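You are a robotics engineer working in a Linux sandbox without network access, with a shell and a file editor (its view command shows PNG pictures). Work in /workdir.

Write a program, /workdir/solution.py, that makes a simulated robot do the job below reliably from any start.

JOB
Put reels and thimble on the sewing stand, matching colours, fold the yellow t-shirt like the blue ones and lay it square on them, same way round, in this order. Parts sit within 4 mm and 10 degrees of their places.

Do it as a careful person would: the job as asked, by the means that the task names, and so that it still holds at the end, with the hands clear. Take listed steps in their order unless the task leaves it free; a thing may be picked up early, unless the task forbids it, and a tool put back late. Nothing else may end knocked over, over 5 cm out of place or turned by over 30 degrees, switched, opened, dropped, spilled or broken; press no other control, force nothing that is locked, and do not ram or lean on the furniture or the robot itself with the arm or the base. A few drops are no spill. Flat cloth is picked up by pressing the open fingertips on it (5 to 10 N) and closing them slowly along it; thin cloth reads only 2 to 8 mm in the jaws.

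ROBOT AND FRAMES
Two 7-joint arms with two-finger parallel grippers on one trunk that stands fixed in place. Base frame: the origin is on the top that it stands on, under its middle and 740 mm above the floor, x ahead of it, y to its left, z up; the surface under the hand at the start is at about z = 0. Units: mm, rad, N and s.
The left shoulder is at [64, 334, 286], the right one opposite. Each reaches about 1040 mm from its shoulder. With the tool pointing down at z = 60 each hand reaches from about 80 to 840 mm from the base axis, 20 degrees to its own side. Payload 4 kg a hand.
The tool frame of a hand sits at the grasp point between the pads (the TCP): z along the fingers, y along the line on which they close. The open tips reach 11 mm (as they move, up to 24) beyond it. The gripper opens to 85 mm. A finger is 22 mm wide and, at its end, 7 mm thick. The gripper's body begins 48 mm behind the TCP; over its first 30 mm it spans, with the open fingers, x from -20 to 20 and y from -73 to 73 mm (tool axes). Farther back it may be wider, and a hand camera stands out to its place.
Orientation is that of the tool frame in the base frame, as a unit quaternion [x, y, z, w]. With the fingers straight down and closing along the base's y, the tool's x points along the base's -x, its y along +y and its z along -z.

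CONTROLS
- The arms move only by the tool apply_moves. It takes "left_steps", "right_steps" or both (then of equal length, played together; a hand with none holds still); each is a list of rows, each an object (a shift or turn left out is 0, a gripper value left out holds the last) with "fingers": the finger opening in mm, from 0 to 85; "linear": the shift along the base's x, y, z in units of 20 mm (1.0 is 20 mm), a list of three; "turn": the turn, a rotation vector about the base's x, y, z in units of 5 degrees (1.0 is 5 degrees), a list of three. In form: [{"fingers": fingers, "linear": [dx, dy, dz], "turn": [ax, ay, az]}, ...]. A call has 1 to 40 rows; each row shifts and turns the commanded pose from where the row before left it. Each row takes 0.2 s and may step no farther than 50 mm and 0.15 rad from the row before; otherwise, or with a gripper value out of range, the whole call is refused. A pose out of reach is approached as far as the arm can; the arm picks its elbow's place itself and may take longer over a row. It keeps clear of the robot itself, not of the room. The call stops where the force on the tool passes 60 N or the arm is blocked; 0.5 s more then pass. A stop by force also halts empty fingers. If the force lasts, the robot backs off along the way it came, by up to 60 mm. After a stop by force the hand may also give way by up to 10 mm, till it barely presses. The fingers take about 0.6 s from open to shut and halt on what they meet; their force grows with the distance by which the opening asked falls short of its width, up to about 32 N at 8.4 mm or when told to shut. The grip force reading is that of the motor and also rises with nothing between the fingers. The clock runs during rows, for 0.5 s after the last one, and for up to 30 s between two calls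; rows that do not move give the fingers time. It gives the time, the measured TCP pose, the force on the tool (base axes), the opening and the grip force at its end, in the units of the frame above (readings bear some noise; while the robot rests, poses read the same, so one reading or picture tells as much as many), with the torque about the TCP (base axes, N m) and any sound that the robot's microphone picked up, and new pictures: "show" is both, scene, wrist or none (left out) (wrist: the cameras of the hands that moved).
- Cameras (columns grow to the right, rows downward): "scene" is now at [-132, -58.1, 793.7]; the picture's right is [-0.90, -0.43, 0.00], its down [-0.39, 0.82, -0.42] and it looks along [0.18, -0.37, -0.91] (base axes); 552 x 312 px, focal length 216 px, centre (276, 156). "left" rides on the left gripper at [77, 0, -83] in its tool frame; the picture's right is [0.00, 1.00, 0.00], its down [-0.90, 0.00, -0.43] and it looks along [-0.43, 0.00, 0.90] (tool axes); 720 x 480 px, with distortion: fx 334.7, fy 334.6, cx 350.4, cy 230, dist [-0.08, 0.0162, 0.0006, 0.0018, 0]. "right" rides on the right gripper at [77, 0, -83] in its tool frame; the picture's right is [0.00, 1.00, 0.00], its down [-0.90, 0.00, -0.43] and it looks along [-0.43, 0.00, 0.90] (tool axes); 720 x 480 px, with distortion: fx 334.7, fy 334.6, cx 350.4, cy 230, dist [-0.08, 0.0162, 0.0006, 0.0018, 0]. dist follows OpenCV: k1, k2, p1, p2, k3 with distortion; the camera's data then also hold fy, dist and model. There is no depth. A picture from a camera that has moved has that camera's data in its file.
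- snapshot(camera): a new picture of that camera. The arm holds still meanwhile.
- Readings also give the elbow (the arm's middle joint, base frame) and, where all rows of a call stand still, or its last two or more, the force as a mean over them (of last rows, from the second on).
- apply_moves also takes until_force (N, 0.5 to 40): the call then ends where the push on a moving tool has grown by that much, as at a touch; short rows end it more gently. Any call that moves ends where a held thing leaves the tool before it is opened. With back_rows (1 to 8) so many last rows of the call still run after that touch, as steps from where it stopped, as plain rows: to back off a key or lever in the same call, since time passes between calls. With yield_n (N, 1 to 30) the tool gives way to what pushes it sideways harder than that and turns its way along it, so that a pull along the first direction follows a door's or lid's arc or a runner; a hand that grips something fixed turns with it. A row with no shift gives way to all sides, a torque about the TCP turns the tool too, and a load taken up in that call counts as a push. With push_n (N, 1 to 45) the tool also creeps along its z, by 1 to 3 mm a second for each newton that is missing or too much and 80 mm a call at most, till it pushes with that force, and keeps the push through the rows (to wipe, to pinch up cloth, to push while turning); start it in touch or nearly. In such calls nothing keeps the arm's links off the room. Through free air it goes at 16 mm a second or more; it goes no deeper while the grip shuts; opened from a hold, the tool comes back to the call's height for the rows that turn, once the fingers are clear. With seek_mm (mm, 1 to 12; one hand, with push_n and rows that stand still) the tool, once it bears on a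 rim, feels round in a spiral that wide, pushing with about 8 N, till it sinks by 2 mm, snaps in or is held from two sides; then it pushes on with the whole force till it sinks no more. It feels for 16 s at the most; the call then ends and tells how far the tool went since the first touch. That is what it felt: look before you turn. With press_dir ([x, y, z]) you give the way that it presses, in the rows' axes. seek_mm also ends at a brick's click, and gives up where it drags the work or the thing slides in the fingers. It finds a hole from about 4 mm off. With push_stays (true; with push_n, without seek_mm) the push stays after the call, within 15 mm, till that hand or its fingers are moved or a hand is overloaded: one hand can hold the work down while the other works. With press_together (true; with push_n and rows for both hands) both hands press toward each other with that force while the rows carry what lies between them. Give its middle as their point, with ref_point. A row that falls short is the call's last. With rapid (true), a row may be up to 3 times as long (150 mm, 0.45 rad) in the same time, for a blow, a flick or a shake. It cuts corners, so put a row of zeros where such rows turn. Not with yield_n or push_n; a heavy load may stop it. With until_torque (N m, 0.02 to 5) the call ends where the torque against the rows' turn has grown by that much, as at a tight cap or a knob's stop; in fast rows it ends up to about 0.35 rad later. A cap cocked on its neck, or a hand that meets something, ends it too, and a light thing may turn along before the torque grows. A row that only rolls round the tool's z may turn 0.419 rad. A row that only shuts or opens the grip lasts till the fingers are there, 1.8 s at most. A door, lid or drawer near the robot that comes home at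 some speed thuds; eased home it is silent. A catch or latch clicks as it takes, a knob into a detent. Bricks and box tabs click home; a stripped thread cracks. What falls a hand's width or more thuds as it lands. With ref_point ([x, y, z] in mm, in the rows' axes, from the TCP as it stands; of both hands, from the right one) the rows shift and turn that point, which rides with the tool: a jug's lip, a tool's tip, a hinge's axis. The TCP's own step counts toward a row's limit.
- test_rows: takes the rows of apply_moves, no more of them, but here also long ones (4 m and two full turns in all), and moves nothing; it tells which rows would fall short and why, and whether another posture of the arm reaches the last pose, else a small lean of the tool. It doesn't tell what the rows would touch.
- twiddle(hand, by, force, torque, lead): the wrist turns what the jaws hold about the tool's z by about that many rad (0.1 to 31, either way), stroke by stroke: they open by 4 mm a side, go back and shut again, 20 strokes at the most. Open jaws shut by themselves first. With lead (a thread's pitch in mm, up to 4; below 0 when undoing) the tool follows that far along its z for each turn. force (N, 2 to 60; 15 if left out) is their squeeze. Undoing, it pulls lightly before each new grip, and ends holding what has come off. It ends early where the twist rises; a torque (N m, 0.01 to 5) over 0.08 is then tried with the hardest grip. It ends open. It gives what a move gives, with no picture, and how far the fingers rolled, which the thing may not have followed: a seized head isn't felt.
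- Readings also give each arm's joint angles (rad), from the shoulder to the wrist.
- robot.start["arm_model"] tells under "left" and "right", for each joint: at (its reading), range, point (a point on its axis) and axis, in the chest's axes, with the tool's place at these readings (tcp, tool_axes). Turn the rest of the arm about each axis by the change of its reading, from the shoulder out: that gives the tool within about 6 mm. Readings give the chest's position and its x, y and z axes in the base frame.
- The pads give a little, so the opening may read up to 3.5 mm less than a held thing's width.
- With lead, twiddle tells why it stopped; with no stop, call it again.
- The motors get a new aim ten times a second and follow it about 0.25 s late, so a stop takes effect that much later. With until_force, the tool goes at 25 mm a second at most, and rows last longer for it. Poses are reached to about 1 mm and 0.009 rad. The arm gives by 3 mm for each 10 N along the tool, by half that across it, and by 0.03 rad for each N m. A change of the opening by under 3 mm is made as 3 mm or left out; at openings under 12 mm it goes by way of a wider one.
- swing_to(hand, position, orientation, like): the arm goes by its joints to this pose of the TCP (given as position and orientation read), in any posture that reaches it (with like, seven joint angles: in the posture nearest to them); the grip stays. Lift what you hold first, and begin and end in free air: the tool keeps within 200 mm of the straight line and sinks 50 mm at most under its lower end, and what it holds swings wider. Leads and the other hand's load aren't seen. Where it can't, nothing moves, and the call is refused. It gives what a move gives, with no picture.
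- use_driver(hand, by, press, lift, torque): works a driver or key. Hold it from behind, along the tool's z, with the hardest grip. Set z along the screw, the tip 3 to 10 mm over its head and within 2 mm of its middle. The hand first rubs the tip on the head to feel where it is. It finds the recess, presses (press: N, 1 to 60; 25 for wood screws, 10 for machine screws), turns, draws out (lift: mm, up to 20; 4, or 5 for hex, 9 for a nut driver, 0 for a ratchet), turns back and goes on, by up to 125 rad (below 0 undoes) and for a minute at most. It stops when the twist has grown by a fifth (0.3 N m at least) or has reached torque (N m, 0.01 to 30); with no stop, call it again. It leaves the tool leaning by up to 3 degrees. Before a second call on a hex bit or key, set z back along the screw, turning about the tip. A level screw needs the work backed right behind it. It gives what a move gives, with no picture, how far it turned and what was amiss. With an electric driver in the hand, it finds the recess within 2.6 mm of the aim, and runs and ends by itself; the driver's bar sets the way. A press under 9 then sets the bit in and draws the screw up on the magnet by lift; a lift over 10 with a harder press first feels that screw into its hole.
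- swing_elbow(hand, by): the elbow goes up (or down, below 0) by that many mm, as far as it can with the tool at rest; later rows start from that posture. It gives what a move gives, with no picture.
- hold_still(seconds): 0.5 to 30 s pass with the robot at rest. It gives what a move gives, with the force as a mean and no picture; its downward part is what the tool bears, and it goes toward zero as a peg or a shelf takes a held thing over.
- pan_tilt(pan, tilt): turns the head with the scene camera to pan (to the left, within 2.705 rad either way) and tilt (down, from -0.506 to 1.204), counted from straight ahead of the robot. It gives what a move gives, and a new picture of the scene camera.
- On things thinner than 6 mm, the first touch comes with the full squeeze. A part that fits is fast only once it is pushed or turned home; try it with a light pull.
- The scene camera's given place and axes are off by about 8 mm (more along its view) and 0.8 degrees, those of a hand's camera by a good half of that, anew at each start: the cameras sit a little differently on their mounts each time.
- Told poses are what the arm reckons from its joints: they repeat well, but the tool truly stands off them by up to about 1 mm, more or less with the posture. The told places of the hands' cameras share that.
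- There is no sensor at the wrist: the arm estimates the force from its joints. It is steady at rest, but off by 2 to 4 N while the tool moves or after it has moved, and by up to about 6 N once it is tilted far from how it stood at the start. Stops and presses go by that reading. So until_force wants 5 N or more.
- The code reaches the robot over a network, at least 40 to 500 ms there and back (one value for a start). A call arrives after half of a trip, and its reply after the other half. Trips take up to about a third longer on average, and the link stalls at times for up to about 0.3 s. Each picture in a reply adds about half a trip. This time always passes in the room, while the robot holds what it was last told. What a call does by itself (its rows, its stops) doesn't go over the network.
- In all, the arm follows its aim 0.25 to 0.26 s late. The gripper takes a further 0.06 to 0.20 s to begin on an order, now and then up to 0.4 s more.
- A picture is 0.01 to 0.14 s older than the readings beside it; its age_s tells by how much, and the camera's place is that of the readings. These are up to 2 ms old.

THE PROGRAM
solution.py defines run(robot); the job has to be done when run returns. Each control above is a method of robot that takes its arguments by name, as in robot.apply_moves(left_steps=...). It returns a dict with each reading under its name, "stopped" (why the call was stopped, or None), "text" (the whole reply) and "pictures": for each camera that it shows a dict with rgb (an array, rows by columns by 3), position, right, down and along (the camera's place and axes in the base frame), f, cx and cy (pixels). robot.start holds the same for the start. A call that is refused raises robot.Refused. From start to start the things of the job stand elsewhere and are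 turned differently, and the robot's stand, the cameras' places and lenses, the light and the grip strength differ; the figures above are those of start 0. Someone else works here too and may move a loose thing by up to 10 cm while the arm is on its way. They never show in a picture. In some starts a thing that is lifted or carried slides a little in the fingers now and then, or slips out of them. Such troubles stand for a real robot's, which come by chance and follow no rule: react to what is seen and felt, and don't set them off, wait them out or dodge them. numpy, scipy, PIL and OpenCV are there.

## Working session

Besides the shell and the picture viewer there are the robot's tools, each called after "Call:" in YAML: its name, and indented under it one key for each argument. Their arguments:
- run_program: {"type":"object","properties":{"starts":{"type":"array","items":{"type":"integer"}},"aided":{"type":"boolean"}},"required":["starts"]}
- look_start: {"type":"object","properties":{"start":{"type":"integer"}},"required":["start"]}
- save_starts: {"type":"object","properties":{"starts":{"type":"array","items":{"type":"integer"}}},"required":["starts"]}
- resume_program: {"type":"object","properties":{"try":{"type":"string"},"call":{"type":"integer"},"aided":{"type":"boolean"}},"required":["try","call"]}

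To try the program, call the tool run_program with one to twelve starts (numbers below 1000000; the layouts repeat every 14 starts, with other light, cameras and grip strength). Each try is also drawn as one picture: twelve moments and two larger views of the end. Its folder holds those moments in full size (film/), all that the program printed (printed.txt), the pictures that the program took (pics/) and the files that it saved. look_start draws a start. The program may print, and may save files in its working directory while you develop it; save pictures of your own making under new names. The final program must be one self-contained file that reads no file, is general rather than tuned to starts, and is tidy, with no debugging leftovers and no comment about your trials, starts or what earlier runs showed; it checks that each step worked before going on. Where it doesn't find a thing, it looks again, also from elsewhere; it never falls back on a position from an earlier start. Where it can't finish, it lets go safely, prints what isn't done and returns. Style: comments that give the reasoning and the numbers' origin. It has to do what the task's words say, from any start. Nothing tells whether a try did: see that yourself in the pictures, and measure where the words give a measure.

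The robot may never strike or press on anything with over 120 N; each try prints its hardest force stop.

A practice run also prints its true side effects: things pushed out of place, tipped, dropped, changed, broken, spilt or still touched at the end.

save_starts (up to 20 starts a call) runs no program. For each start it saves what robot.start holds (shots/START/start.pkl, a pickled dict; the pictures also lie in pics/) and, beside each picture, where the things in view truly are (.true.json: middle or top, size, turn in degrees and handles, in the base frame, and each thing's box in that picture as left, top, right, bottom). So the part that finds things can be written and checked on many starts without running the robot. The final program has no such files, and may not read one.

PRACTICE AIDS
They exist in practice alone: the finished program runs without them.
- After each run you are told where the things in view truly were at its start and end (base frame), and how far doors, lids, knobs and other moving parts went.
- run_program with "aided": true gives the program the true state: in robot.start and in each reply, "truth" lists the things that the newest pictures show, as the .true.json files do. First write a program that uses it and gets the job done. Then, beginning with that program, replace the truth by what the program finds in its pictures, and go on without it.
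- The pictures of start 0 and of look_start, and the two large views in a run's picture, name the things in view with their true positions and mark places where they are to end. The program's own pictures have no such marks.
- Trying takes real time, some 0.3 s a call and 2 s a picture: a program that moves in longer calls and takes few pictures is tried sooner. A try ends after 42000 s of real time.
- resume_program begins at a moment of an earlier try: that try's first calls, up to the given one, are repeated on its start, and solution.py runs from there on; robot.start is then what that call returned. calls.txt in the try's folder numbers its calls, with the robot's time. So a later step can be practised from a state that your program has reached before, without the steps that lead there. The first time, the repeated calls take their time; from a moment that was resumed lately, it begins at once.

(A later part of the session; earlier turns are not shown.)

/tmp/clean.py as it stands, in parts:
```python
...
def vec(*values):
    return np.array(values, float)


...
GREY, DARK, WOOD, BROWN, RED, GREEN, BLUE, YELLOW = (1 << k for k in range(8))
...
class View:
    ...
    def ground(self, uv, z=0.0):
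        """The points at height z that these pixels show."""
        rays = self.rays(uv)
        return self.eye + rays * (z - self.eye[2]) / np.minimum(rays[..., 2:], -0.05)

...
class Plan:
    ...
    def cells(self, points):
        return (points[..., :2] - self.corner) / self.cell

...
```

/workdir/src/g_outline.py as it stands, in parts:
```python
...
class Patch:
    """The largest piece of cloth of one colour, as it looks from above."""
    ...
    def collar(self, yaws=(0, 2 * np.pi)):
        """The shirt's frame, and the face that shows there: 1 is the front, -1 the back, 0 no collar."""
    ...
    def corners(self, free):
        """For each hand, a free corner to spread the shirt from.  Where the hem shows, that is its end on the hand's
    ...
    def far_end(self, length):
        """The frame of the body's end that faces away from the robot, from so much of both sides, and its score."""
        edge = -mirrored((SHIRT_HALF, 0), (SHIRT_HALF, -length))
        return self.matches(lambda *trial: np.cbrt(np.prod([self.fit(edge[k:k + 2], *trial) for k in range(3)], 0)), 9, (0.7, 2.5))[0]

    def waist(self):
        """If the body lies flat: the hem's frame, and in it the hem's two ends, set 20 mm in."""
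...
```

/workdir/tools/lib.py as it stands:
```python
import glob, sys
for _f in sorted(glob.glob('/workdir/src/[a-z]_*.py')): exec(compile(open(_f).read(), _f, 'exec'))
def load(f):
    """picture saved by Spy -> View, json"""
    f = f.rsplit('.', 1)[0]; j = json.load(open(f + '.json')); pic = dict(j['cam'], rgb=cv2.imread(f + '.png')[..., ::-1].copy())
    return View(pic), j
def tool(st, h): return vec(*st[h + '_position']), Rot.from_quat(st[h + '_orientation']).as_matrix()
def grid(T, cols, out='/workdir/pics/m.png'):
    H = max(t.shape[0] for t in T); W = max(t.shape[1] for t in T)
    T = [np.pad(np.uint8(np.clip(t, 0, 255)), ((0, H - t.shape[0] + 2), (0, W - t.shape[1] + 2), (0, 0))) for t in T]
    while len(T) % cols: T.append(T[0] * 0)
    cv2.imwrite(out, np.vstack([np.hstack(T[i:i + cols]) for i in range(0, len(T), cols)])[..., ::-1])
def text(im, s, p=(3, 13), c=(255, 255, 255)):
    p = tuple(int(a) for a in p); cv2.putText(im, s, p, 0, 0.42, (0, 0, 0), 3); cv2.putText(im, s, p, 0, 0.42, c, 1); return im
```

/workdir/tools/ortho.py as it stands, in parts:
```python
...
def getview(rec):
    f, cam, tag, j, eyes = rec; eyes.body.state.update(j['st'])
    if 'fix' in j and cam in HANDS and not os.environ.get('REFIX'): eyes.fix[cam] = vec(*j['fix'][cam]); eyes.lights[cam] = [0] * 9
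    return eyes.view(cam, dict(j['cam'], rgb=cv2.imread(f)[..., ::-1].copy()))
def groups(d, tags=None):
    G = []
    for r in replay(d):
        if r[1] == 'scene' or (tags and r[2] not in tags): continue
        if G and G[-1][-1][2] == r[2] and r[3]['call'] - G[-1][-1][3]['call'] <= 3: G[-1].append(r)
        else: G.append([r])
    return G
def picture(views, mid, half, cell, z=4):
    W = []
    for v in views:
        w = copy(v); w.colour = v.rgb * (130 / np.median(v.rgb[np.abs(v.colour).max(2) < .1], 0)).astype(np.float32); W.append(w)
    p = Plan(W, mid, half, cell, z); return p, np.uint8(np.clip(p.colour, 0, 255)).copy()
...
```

```bash
cd /workdir && cat tools/fake.py; cat /tmp/d1.txt /tmp/d2.txt | awk '/^2:0/,/pat 1/' | sed -n '/halve 96/,/finish 155/p' | cut -c1-190; sed -n '/halve 122/,/finish 189/p' /tmp/d1.txt | cut -c1-190
```

```text
"""Offline kinematic stand-in for the robot (min-norm IK with clamping); exec after the src files."""
class Fake:
    class Refused(Exception): pass
    def __init__(s, start, verbose=True):
        s.start = pickle.load(open(f'/workdir/shots/{start}/start.pkl', 'rb')); s.verbose = verbose
        th = {}
        for c in ('scene', 'left', 'right'):
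            for t in json.load(open(f'/workdir/shots/{start}/pics/000_{c}.true.json'))['things']: th[(t['name'], t['centre'][2])] = t
        s.start['truth'] = list(th.values())
        s.arm = {h: Arm(h, s.start['arm_model'][h], vec(*s.start['chest position'])) for h in HANDS}
        s.q = {h: vec(*s.start[h + '_joint angles']) for h in HANDS}; s.w = {h: 85. for h in HANDS}; s.t = 0; s.bad = []; s.room = None
    def reply(s, text=''):
        r = dict(stopped=None, text='time_s' + text, time_s=s.t, pictures={})
        for h in HANDS:
            p, R, _ = s.arm[h].pose(s.q[h])
            r.update({h + '_position': p.tolist(), h + '_orientation': Rot.from_matrix(R).as_quat().tolist(), h + '_joint angles': s.q[h].tolist(),
                      h + '_grip_width': max(s.w[h], 3.), h + '_ft_force': [0, 0, 0]})
        return r
    def track(s, h, p, R):
        a = s.arm[h]; q = s.q[h].copy(); P = np.vstack([np.zeros(7), 1e-5 * np.eye(7)])
        for _ in range(12):
            t, M, _b = a.poses(q + P)
            e = np.hstack([(p - t) / 1000, Rot.from_matrix(R @ M.transpose(0, 2, 1)).as_rotvec() * 0.5])
            if norm(e[0]) < 1e-4: break
            J = -(e[1:] - e[0]).T / 1e-5
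            d = J.T @ np.linalg.solve(J @ J.T + 1e-4 * np.eye(6), e[0])
            lock = (q + d > a.limits[:, 1]) & (q >= a.limits[:, 1]) | (q + d < a.limits[:, 0]) & (q <= a.limits[:, 0])
            J[:, lock] = 0; d = J.T @ np.linalg.solve(J @ J.T + 1e-4 * np.eye(6), e[0])
            q = np.clip(q + np.clip(d, -.3, .3), *a.limits.T)
        dq = np.abs(q - s.q[h]).max(); s.q[h] = q
        return norm(e[0, :3]) * 1000, norm(e[0, 3:]) * 2, dq
    def apply_moves(s, left_steps=None, right_steps=None, **kw):
        rows = {h: r for h, r in zip(HANDS, (left_steps, right_steps)) if r}
        cmd = {h: s.arm[h].pose(s.q[h])[:2] for h in rows}; text = ''; gap = 1e9; wgap = 1e9; jump = 0
        for i in range(len(next(iter(rows.values())))):
            dt = 0.2
            for h, r in rows.items():
                d = vec(*r[i].get('linear', (0, 0, 0))) * 20; w = np.radians(vec(*r[i].get('turn', (0, 0, 0))) * 5); k = 3 if kw.get('rapid') else 1
                assert norm(d) <= 50 * k and norm(w) <= .15 * k and len(r) <= 40
                s.w[h] = r[i].get('fingers', s.w[h])
                cmd[h] = cmd[h][0] + d, Rot.from_rotvec(w).as_matrix() @ cmd[h][1]
                ep, er, dq = s.track(h, *cmd[h]); dt = max(dt, dq / 0.8); jump = max(jump, dq)
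                if (ep > 3 or er > .03) and 'SHORT' not in text: text += f'\nSHORT {h} row {i} {ep:.0f}mm {er:.2f}rad q={np.round(s.q[h], 2).tolist()}'
            s.t += dt
            B = [s.arm[h].pose(s.q[h])[2] for h in HANDS]; rad = s.arm['left'].radius
            G = norm(B[0][:, None] - B[1]) - rad[:, None] - rad
            if G.min() < gap: gap = G.min(); gw = '%d/%d' % np.unravel_index(G.argmin(), G.shape)
            for h, b in zip(HANDS, B) if s.room else ():
                G = (np.minimum(s.room.gap(b), b[:, 2]) - rad)[1:-2]
                if G.min() < wgap: wgap = G.min(); ww = f'{h[0]}{G.argmin() + 1}@' + ','.join(str(int(a)) for a in b[G.argmin() + 1])
        if gap < 20: text += f'\nARMS {gap:.0f} {gw}'
        if wgap < 0: text += f'\nROOM {wgap:.0f} {ww}'
        if jump > .6: text += f'\nJUMP {jump:.1f}'
        if text: s.bad.append(text.replace('\n', ' '))
        s.t += .6; r = s.reply(text)
        if 'until_force' in kw: r['stopped'] = 'the force on the tool changed by as much as was asked'
        return r
    def hold_still(s, **k): return s.reply()
    def pan_tilt(s, **k): return s.reply()
    def snapshot(s, **k): return dict(stopped=None, text='taken', pictures={})
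    def swing_elbow(s, hand, by):
        p, R, _ = s.arm[hand].pose(s.q[hand]); s.q[hand] = s.arm[hand].elbow_up(p, R); s.track(hand, p, R); s.t += 1.5; return s.reply()
    def swing_to(s, hand, position, orientation, like):
        s.q[hand] = vec(*like); s.track(hand, vec(*position), Rot.from_quat(orientation).as_matrix()); s.t += 5; return s.reply()
  halve 96;apply overlook 14 99 [486,-206,380] [0.9,0.8,0.2,0.4,-0.2,1.7,-0.9] [486,-486,380] [-0.6,0.4,-0.5,1.2,0.2,1.6,0.2] 
apply look_from 6 101 [340,10,379] [1.1,0.4,0.3,1.1,-0.0,1.8,-1.0] [486,-486,380] [-0.6,0.4,-0.5,1.2,0.2,1.6,0.2] 
   NEAT {'a': 0.0}
   CHOSEN 10.0 [1.6 1.6] [ 421.1 -263.1    1.3] [274.2 137.2   1.8]
apply take 11 104 [315,-21,356] [0.9,0.4,-0.1,1.2,0.1,1.7,0.3] [513,-458,357] [-0.6,0.5,-0.7,1.1,0.4,1.7,1.2] 
swing take 0 105 [315,-21,356] [0.9,0.4,-0.1,1.2,0.1,1.7,0.3] [513,-458,357] [-0.2,0.4,0.0,1.2,0.1,1.6,1.4] 
apply take 11 108 [291,-53,333] [0.8,0.4,-0.4,1.3,0.2,1.5,1.7] [538,-430,334] [-0.2,0.4,-0.2,1.3,0.3,1.5,2.4] 
apply take 10 111 [275,-226,216] [0.9,0.8,-0.5,1.1,0.3,1.3,2.0] [565,-298,216] [-0.2,0.5,-0.4,1.5,0.2,1.0,2.7] 
swing pinch 0 112 [275,-226,216] [1.2,0.7,-0.0,1.1,-0.1,1.2,2.2] [565,-298,216] [-0.2,0.5,-0.4,1.5,0.2,1.0,2.7] 
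apply pinch 5 114 [341,-244,56] [1.3,0.9,0.1,1.3,0.1,0.8,2.2] [497,-281,56] [-0.1,0.7,-0.4,1.8,0.3,0.8,2.6] 
apply pinch 12 117 [341,-244,32] [1.3,1.0,0.1,1.3,0.1,0.8,2.2] [497,-281,31] [-0.1,0.8,-0.3,1.8,0.3,0.7,2.5] 
apply pinch 1 118 [343,-244,56] [1.2,1.0,0.1,1.2,0.0,0.9,2.2] [497,-281,31] [-0.1,0.8,-0.3,1.8,0.3,0.7,2.5] 
apply pinch 12 121 [343,-244,30] [1.2,1.0,0.1,1.2,0.0,0.9,2.2] [497,-281,31] [-0.1,0.8,-0.3,1.8,0.3,0.7,2.5]  ARMS 11 11/15
apply lay 15 124 [308,-59,436] [0.7,0.3,-0.2,1.2,-0.2,1.6,2.6] [447,-121,436] [-0.2,0.3,-0.7,1.2,-0.1,1.6,2.3]  ARMS 19 11/15
apply lay 15 128 [192,213,409] [-0.2,0.1,0.1,1.9,-0.6,2.0,3.0] [333,228,416] [0.6,0.7,-0.7,0.8,0.0,1.5,2.2] 
swing lay 0 130 [192,213,409] [-0.2,0.1,0.1,1.9,-0.6,2.0,3.0] [333,228,416] [0.9,0.6,-0.0,0.8,-0.5,1.5,2.5] 
apply lay 14 133 [202,144,331] [0.3,0.2,-0.4,1.7,-0.2,1.7,2.3] [338,183,332] [1.3,0.8,0.4,0.5,0.0,1.9,1.9]  ARMS -60 5/6
apply lay 14 137 [213,67,321] [0.5,0.0,-0.4,1.8,-0.1,1.4,1.7] [349,108,315] [1.6,0.8,0.5,1.0,0.5,1.7,2.0]  ARMS -6 4/6
swing lay 0 138 [213,67,321] [0.5,0.0,-0.4,1.8,-0.1,1.4,1.7] [349,108,315] [1.4,0.8,0.0,1.0,0.8,1.8,1.8] 
apply lay 14 141 [221,8,298] [0.8,0.3,-0.6,1.7,0.4,1.4,1.4] [375,39,298] [0.4,0.4,-0.4,1.4,-0.2,1.3,2.7]  ARMS -55 6/4
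apply lay 14 145 [196,119,80] [0.8,0.4,-0.5,2.4,0.7,0.5,1.1] [353,155,80] [0.8,1.0,-0.2,1.1,0.1,1.3,2.3] 
apply let_go 1 146 [196,119,80] [0.8,0.4,-0.5,2.4,0.7,0.5,1.1] [353,155,80] [0.8,1.0,-0.2,1.1,0.1,1.3,2.3] 
apply let_go 3 147 [190,115,160] [0.6,0.2,-0.7,2.3,0.3,0.8,1.4] [365,159,158] [0.8,0.9,-0.2,0.9,0.0,1.5,2.3] 
apply lay 11 150 [253,154,204] [0.7,0.2,-0.4,2.1,0.4,1.1,0.4] [444,115,203] [0.8,0.8,0.1,0.9,-0.1,1.5,1.2] 
apply lay 11 152 [320,200,248] [0.4,0.2,-0.1,1.8,0.1,1.3,-0.1] [523,71,248] [0.8,0.8,0.4,0.8,-0.3,1.6,-0.0] 
apply lay 11 155 [307,286,315] [0.2,0.2,0.1,1.7,-0.0,1.7,-0.1] [299,-12,316] [1.4,0.2,0.6,1.6,-0.1,1.4,-0.8] 
  finish 155  ARMS 11 11/15  ARMS 19 11/15  ARMS -60 5/6  ARMS -6 4/6  ARMS -55 6/4;apply make_way 10 158 [307,286,315] [0.2,0.2,0.1,1.7,-0.0,1.7,-0.1] [507,-375,379] [0.4,0.4,0.8,1.2,-0.3,1
  halve 122;apply overlook 9 125 [458,250,249] [0.0,0.3,-0.2,1.7,0.1,1.1,0.2] [546,6,249] [0.6,0.7,-0.1,1.0,0.1,1.4,0.5] 
apply overlook 9 127 [509,240,380] [0.1,0.4,-0.1,1.2,0.0,1.6,-0.2] [509,-39,380] [0.6,0.6,0.1,0.9,-0.1,1.7,-0.5] 
apply look_from 8 129 [509,240,380] [0.1,0.4,-0.1,1.2,0.0,1.6,-0.2] [479,-106,374] [0.3,0.4,-0.1,1.1,-0.2,1.7,0.6] 
apply look_from 8 131 [509,240,380] [0.1,0.4,-0.1,1.2,0.0,1.6,-0.2] [449,-172,368] [0.1,0.5,-0.3,1.1,-0.1,1.8,1.7] 
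apply look_from 8 134 [509,240,380] [0.1,0.4,-0.1,1.2,0.0,1.6,-0.2] [418,-239,361] [-0.1,0.5,-0.5,1.2,0.1,2.0,2.7] 
   NEAT {'a': 0.0}
   CHOSEN 6.4 [-1.6 -1.6] [481.8  33.8   2.3] [ 267.9 -182.6   -1.4]
apply take 10 136 [417,198,347] [0.3,0.3,-0.1,1.4,0.1,1.6,-0.8] [514,-190,333] [-0.0,0.4,-0.3,1.3,-0.1,1.4,1.7] 
apply take 10 139 [325,157,314] [0.5,0.2,-0.1,1.6,0.0,1.6,-1.3] [609,-131,303] [0.5,0.4,0.1,1.4,0.2,1.0,0.1] 
apply take 10 141 [341,-36,230] [0.8,0.3,-0.2,1.8,0.1,0.9,-1.7] [611,98,228] [0.7,0.8,-0.1,1.1,0.1,1.0,-0.0] 
apply take 10 144 [365,-56,215] [0.5,0.3,-0.3,1.9,-0.1,0.6,-1.5] [583,139,207] [1.3,1.2,0.4,0.7,0.7,1.5,-0.5]  ARMS -63 6/4
swing pinch 0 146 [365,-56,215] [0.5,0.3,-0.3,1.9,-0.1,0.6,-1.5] [583,139,207] [1.1,1.2,0.0,0.6,1.1,1.6,-0.5] 
apply pinch 16 149 [416,-19,55] [1.1,0.8,0.1,1.7,0.5,0.7,-2.0] [540,83,56] [0.5,1.1,-0.5,1.1,0.5,1.1,-0.3]  ARMS -83 6/3
apply pinch 12 152 [416,-19,33] [1.1,0.8,0.1,1.7,0.5,0.7,-2.0] [540,83,31] [0.5,1.1,-0.5,1.1,0.5,1.1,-0.3] 
apply pinch 1 153 [416,-19,55] [1.1,0.8,0.1,1.7,0.5,0.7,-1.9] [540,83,31] [0.5,1.1,-0.5,1.1,0.5,1.1,-0.3] 
apply pinch 12 156 [416,-19,31] [1.1,0.8,0.1,1.7,0.6,0.7,-2.0] [540,83,31] [0.5,1.1,-0.5,1.1,0.5,1.1,-0.3] 
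swing lay 0 158 [416,-19,31] [1.1,0.8,0.1,1.7,0.6,0.7,-2.0] [540,83,31] [0.7,1.0,-0.0,1.1,-0.0,1.0,0.0] 
apply lay 11 161 [391,83,123] [0.5,0.4,-0.3,2.2,0.8,0.4,-1.1] [524,34,123] [0.6,0.9,0.1,1.1,-0.3,1.2,-0.7] 
apply lay 11 165 [413,107,442] [-0.2,0.4,-1.1,1.2,0.2,1.7,-0.1] [528,5,442] [0.5,0.6,0.2,0.6,-0.4,1.9,-1.2] 
swing lay 0 166 [413,107,442] [0.4,0.2,0.0,1.2,-0.2,1.7,0.2] [528,5,442] [0.5,0.6,0.2,0.6,-0.4,1.9,-1.2] 
apply lay 11 169 [380,48,428] [0.3,0.2,-0.2,1.3,-0.3,1.6,1.5] [332,-98,429] [0.9,0.2,0.4,1.3,-0.3,1.9,-2.4] 
apply lay 11 172 [328,-80,417] [0.5,0.3,-0.4,1.3,-0.2,1.4,2.1] [190,-123,408] [0.5,0.2,0.6,1.9,-0.7,2.0,-2.7] 
apply lay 23 178 [346,-167,80] [0.8,0.9,-0.2,1.3,-0.0,1.0,2.0] [198,-207,75] [0.1,0.8,0.5,2.4,-0.9,1.1,-1.6] 
apply let_go 1 178 [346,-167,80] [0.8,0.9,-0.2,1.3,-0.0,1.0,2.0] [198,-207,75] [0.1,0.8,0.5,2.4,-0.9,1.1,-1.6] 
apply let_go 3 180 [354,-163,159] [0.8,0.8,-0.2,1.2,-0.0,1.2,2.0] [219,-238,138] [0.1,0.6,0.6,2.3,-0.7,1.3,-1.8] 
swing lay 0 181 [354,-163,159] [0.8,0.8,-0.2,1.2,-0.0,1.2,2.0] [219,-238,138] [-0.3,0.5,0.0,2.3,-0.5,1.1,-2.1] 
apply lay 10 184 [429,-136,199] [0.9,0.7,0.1,1.1,-0.2,1.2,1.0] [282,-259,181] [-0.3,0.5,-0.3,1.9,-0.2,1.4,-1.6] 
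apply lay 10 186 [505,-112,239] [0.9,0.8,0.4,0.9,-0.3,1.5,-0.1] [339,-279,226] [-0.3,0.4,-0.6,1.8,0.1,1.4,-0.8] 
apply lay 10 189 [299,-46,316] [1.4,0.4,0.6,1.4,-0.2,1.4,-0.8] [307,-347,315] [-0.6,0.3,-0.7,1.7,0.1,1.7,-0.1] 
  finish 189  ARMS -63 6/4  ARMS -83 6/3;apply make_way 8 191 [489,197,379] [0.7,0.4,0.7,1.2,-0.2,1.6,0.2] [307,-347,315] [-0.6,0.3,-0.7,1.7,0.1,1.7,-0.1] 
```

```bash
cd /workdir && (python3 tools/drys.py 2>&1 | cut -c1-200 | tail -20) & cd /workdir && cat > /tmp/a.py <<'E'
__name__='x'
exec(open('/workdir/tools/ortho.py').read())
log=lambda *a:None
T=[]
for d,calls in (('1010',(134,350,369,420,585,602)),('1018',(128,211,354,679,697,736)),('1015',None)):
  for g in groups('/workdir/runs/028_start'+d, ['flatten','spread']):
    if calls and g[0][3]['call'] not in calls: continue
    V=[getview(r) for r in g]; b=g[0][3]['brink']; V=V[-3:] if len(V)%2 else V[-2:]
    p=Patch(V[:2],np.mean([v.ground(vec(350,200)) for v in V[:2]],0),YELLOW,brink=b); P=Patch(V,p.middle,YELLOW,brink=b)
    if not calls and (P.collar()[1] or P.waist()): continue
    pl,im=picture(V[:2],p.middle,vec(250,290),2.0)
    for (h,q),c in zip(P.corners(lambda p:p[:,0]<b-12),((255,0,0),(0,0,255))): q=pl.cells(q); cv2.circle(im,(int(q[0]),int(q[1])),4,c,-1)
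    T.append(text(im[::-1].copy(),d+' '+str(g[0][3]['call'])+f' {P.far_end(180)[1]:.2f}'))
grid(T,6)
E
python3 /tmp/a.py; wait
```

```text
(no output)
```

View /workdir/pics/m.png

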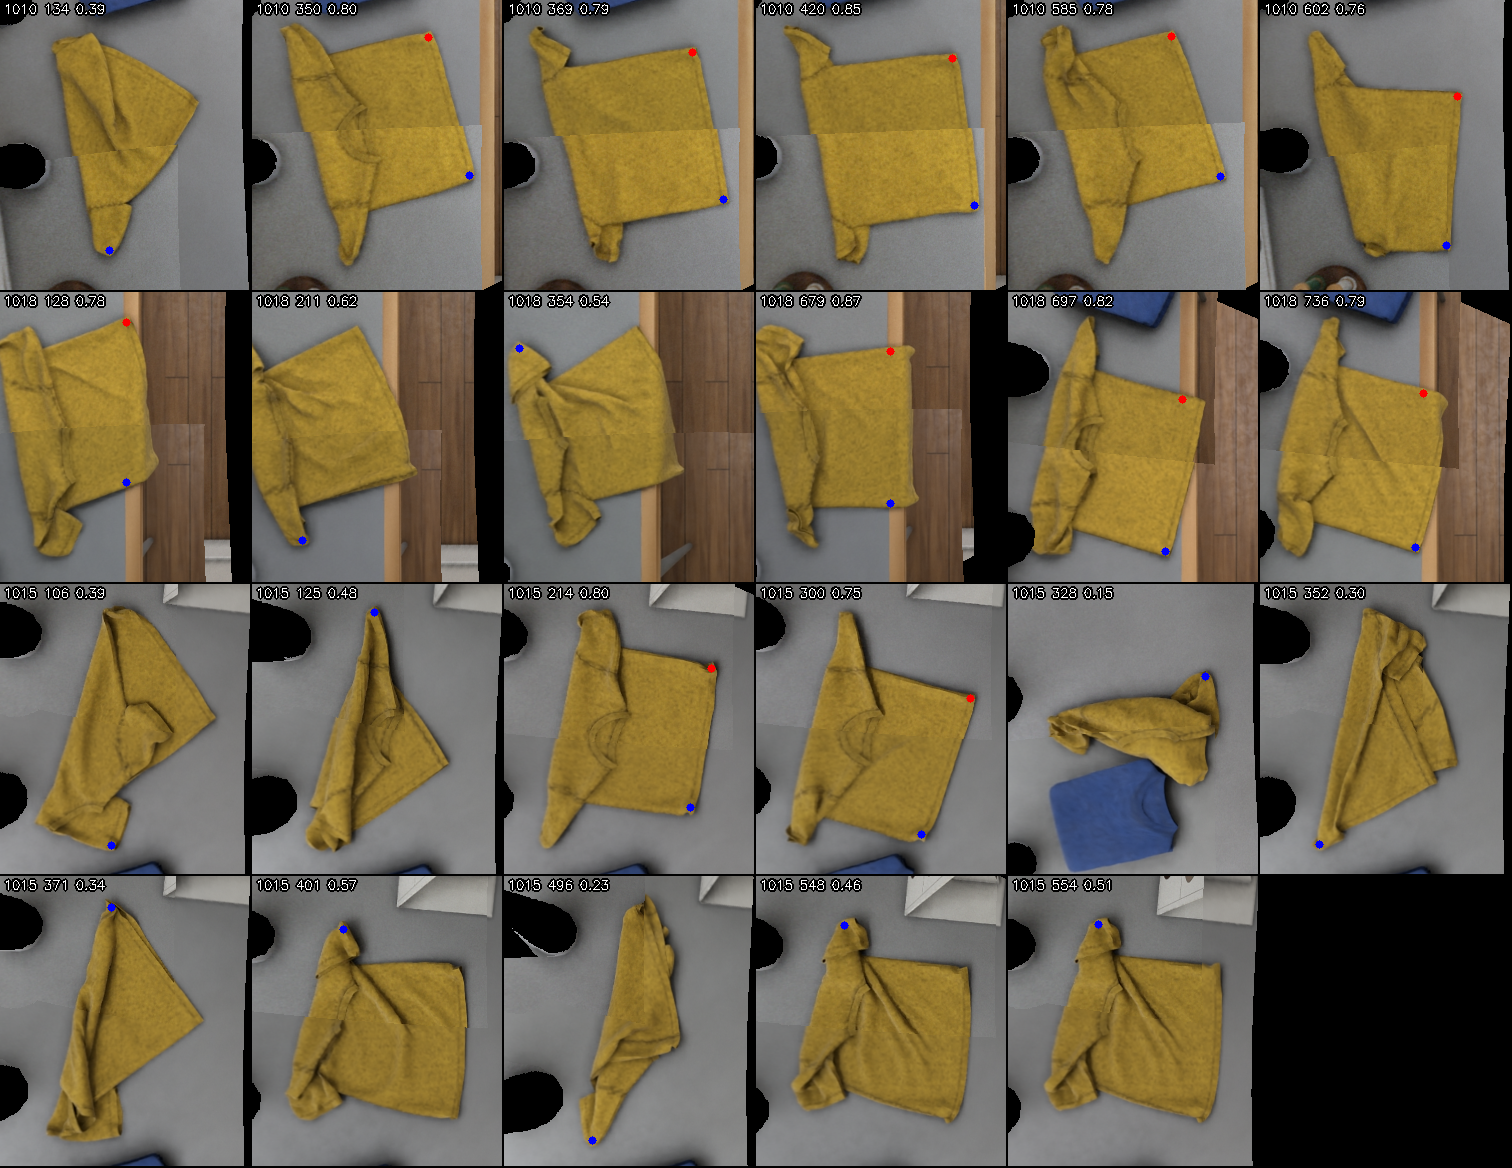

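```bash
cd /workdir && grep -n "argv" tools/drys.py; (python3 tools/drys.py 0 1 2 3 4 5 6 > /tmp/s1.txt 2>&1 &  python3 tools/drys.py 7 8 9 10 11 12 13 > /tmp/s2.txt 2>&1; wait); cat /tmp/s1.txt /tmp/s2.txt | cut -c1-220 | tail -30
```

```text
16:for arg in sys.argv[1:]:
Traceback (most recent call last):
  File "/workdir/tools/drys.py", line 17, in <module>
    s, v = map(int, arg.split(':')); w = W[s]; f = Fake(s); t0 = time.time(); rng = np.random.default_rng(v); T = truths(s); TR.clear()
    ^^^^
ValueError: not enough values to unpack (expected 2, got 1)
Traceback (most recent call last):
  File "/workdir/tools/drys.py", line 17, in <module>
    s, v = map(int, arg.split(':')); w = W[s]; f = Fake(s); t0 = time.time(); rng = np.random.default_rng(v); T = truths(s); TR.clear()
    ^^^^
ValueError: not enough values to unpack (expected 2, got 1)
```

```bash
cd /workdir; ls; wc -l src/*; cat tools/final.sh tools/mk.sh; cat /tmp/dry2.sh; grep -n "0\.7" src/g_outline.py src/i_shirt.py src/d_find.py | cut -c1-200
```

```text
__pycache__
exp
old
pics
runs
shots
solution.py
src
start0
tools
   118 src/a_base.py
   396 src/b_motion.py
   235 src/c_camera.py
   288 src/d_find.py
   120 src/e_scene.py
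   271 src/f_parts.py
   167 src/g_outline.py
   181 src/h_pair.py
   398 src/i_shirt.py
    24 src/y_run.py
    53 src/z_dev.py
  2251 total
#!/bin/bash
cd /workdir; cat src/[a-y]_*.py | grep -vE "^\s*(log|PEEK)\(" > ${1:-solution.py}; python3 -m py_compile ${1:-solution.py} && echo built; grep -nE "\blog\(|PEEK|PRM|truth" ${1:-solution.py} | grep -v np.log; wc ${1:-solution.py}
#!/bin/bash
# mk.sh exp files... : development build
cd /workdir; cat src/[a-y]_*.py src/z_dev.py "$@" > solution.py; python3 -m py_compile solution.py && echo built
cd /workdir; a=("$@"); n=$(( (${#a[@]} + 1) / 2 ))
(LOG=1 python3 tools/dryc.py "${a[@]:0:n}" > /tmp/d1.txt 2>&1; cp pics/m.png /tmp/d1.png) & 
(sed 's#^grid(T, \(.*\))$#grid(T, 5, "/tmp/d2.png")#' tools/dryc.py > /tmp/dryc2.py; LOG=1 python3 /tmp/dryc2.py "${a[@]:n}" > /tmp/d2.txt 2>&1); wait
cat /tmp/d1.txt /tmp/d2.txt | python3 -c "
import sys,re
for l in sys.stdin:
    m = re.match(r'(\d+:\d)', l)
    if m: print('\n'+m.group(1), end=' ')
    if 'CHOSEN' in l: print('C'+l.split('CHOSEN')[1].strip(), end=' ')
    if 'SITE' in l: print('S'+l.split(']',1)[1].split('0.    0. ]')[0].replace('  ',' ').strip(), end=' ')
    m = re.match(r'\s+((grab|spread|flatten|out|halve|finish|pat|TROUBLE)[^;]*);', l)
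    if m: print('|', m.group(1), end=' ')
    if 'Error' in l: print(l)
"
src/g_outline.py:116:        scores = {h: -norm(points - placed((SIDE[h] * SHIRT_HALF, 0, 0), hem)) / 100 if value > 0.7
src/g_outline.py:123:        return self.matches(lambda *trial: np.cbrt(np.prod([self.fit(edge[k:k + 2], *trial) for k in range(3)], 0)), 9, (0.7, 2.5))[0]
src/i_shirt.py:77:        touch = middle - (12 + (FOLD_HALF if abs(along @ toward(self.pile[2])) > 0.7 else FOLD_LENGTH / 2)) * along
src/d_find.py:159:    return size(part.name)[int(abs(part.axis @ direction) > 0.7)]
```

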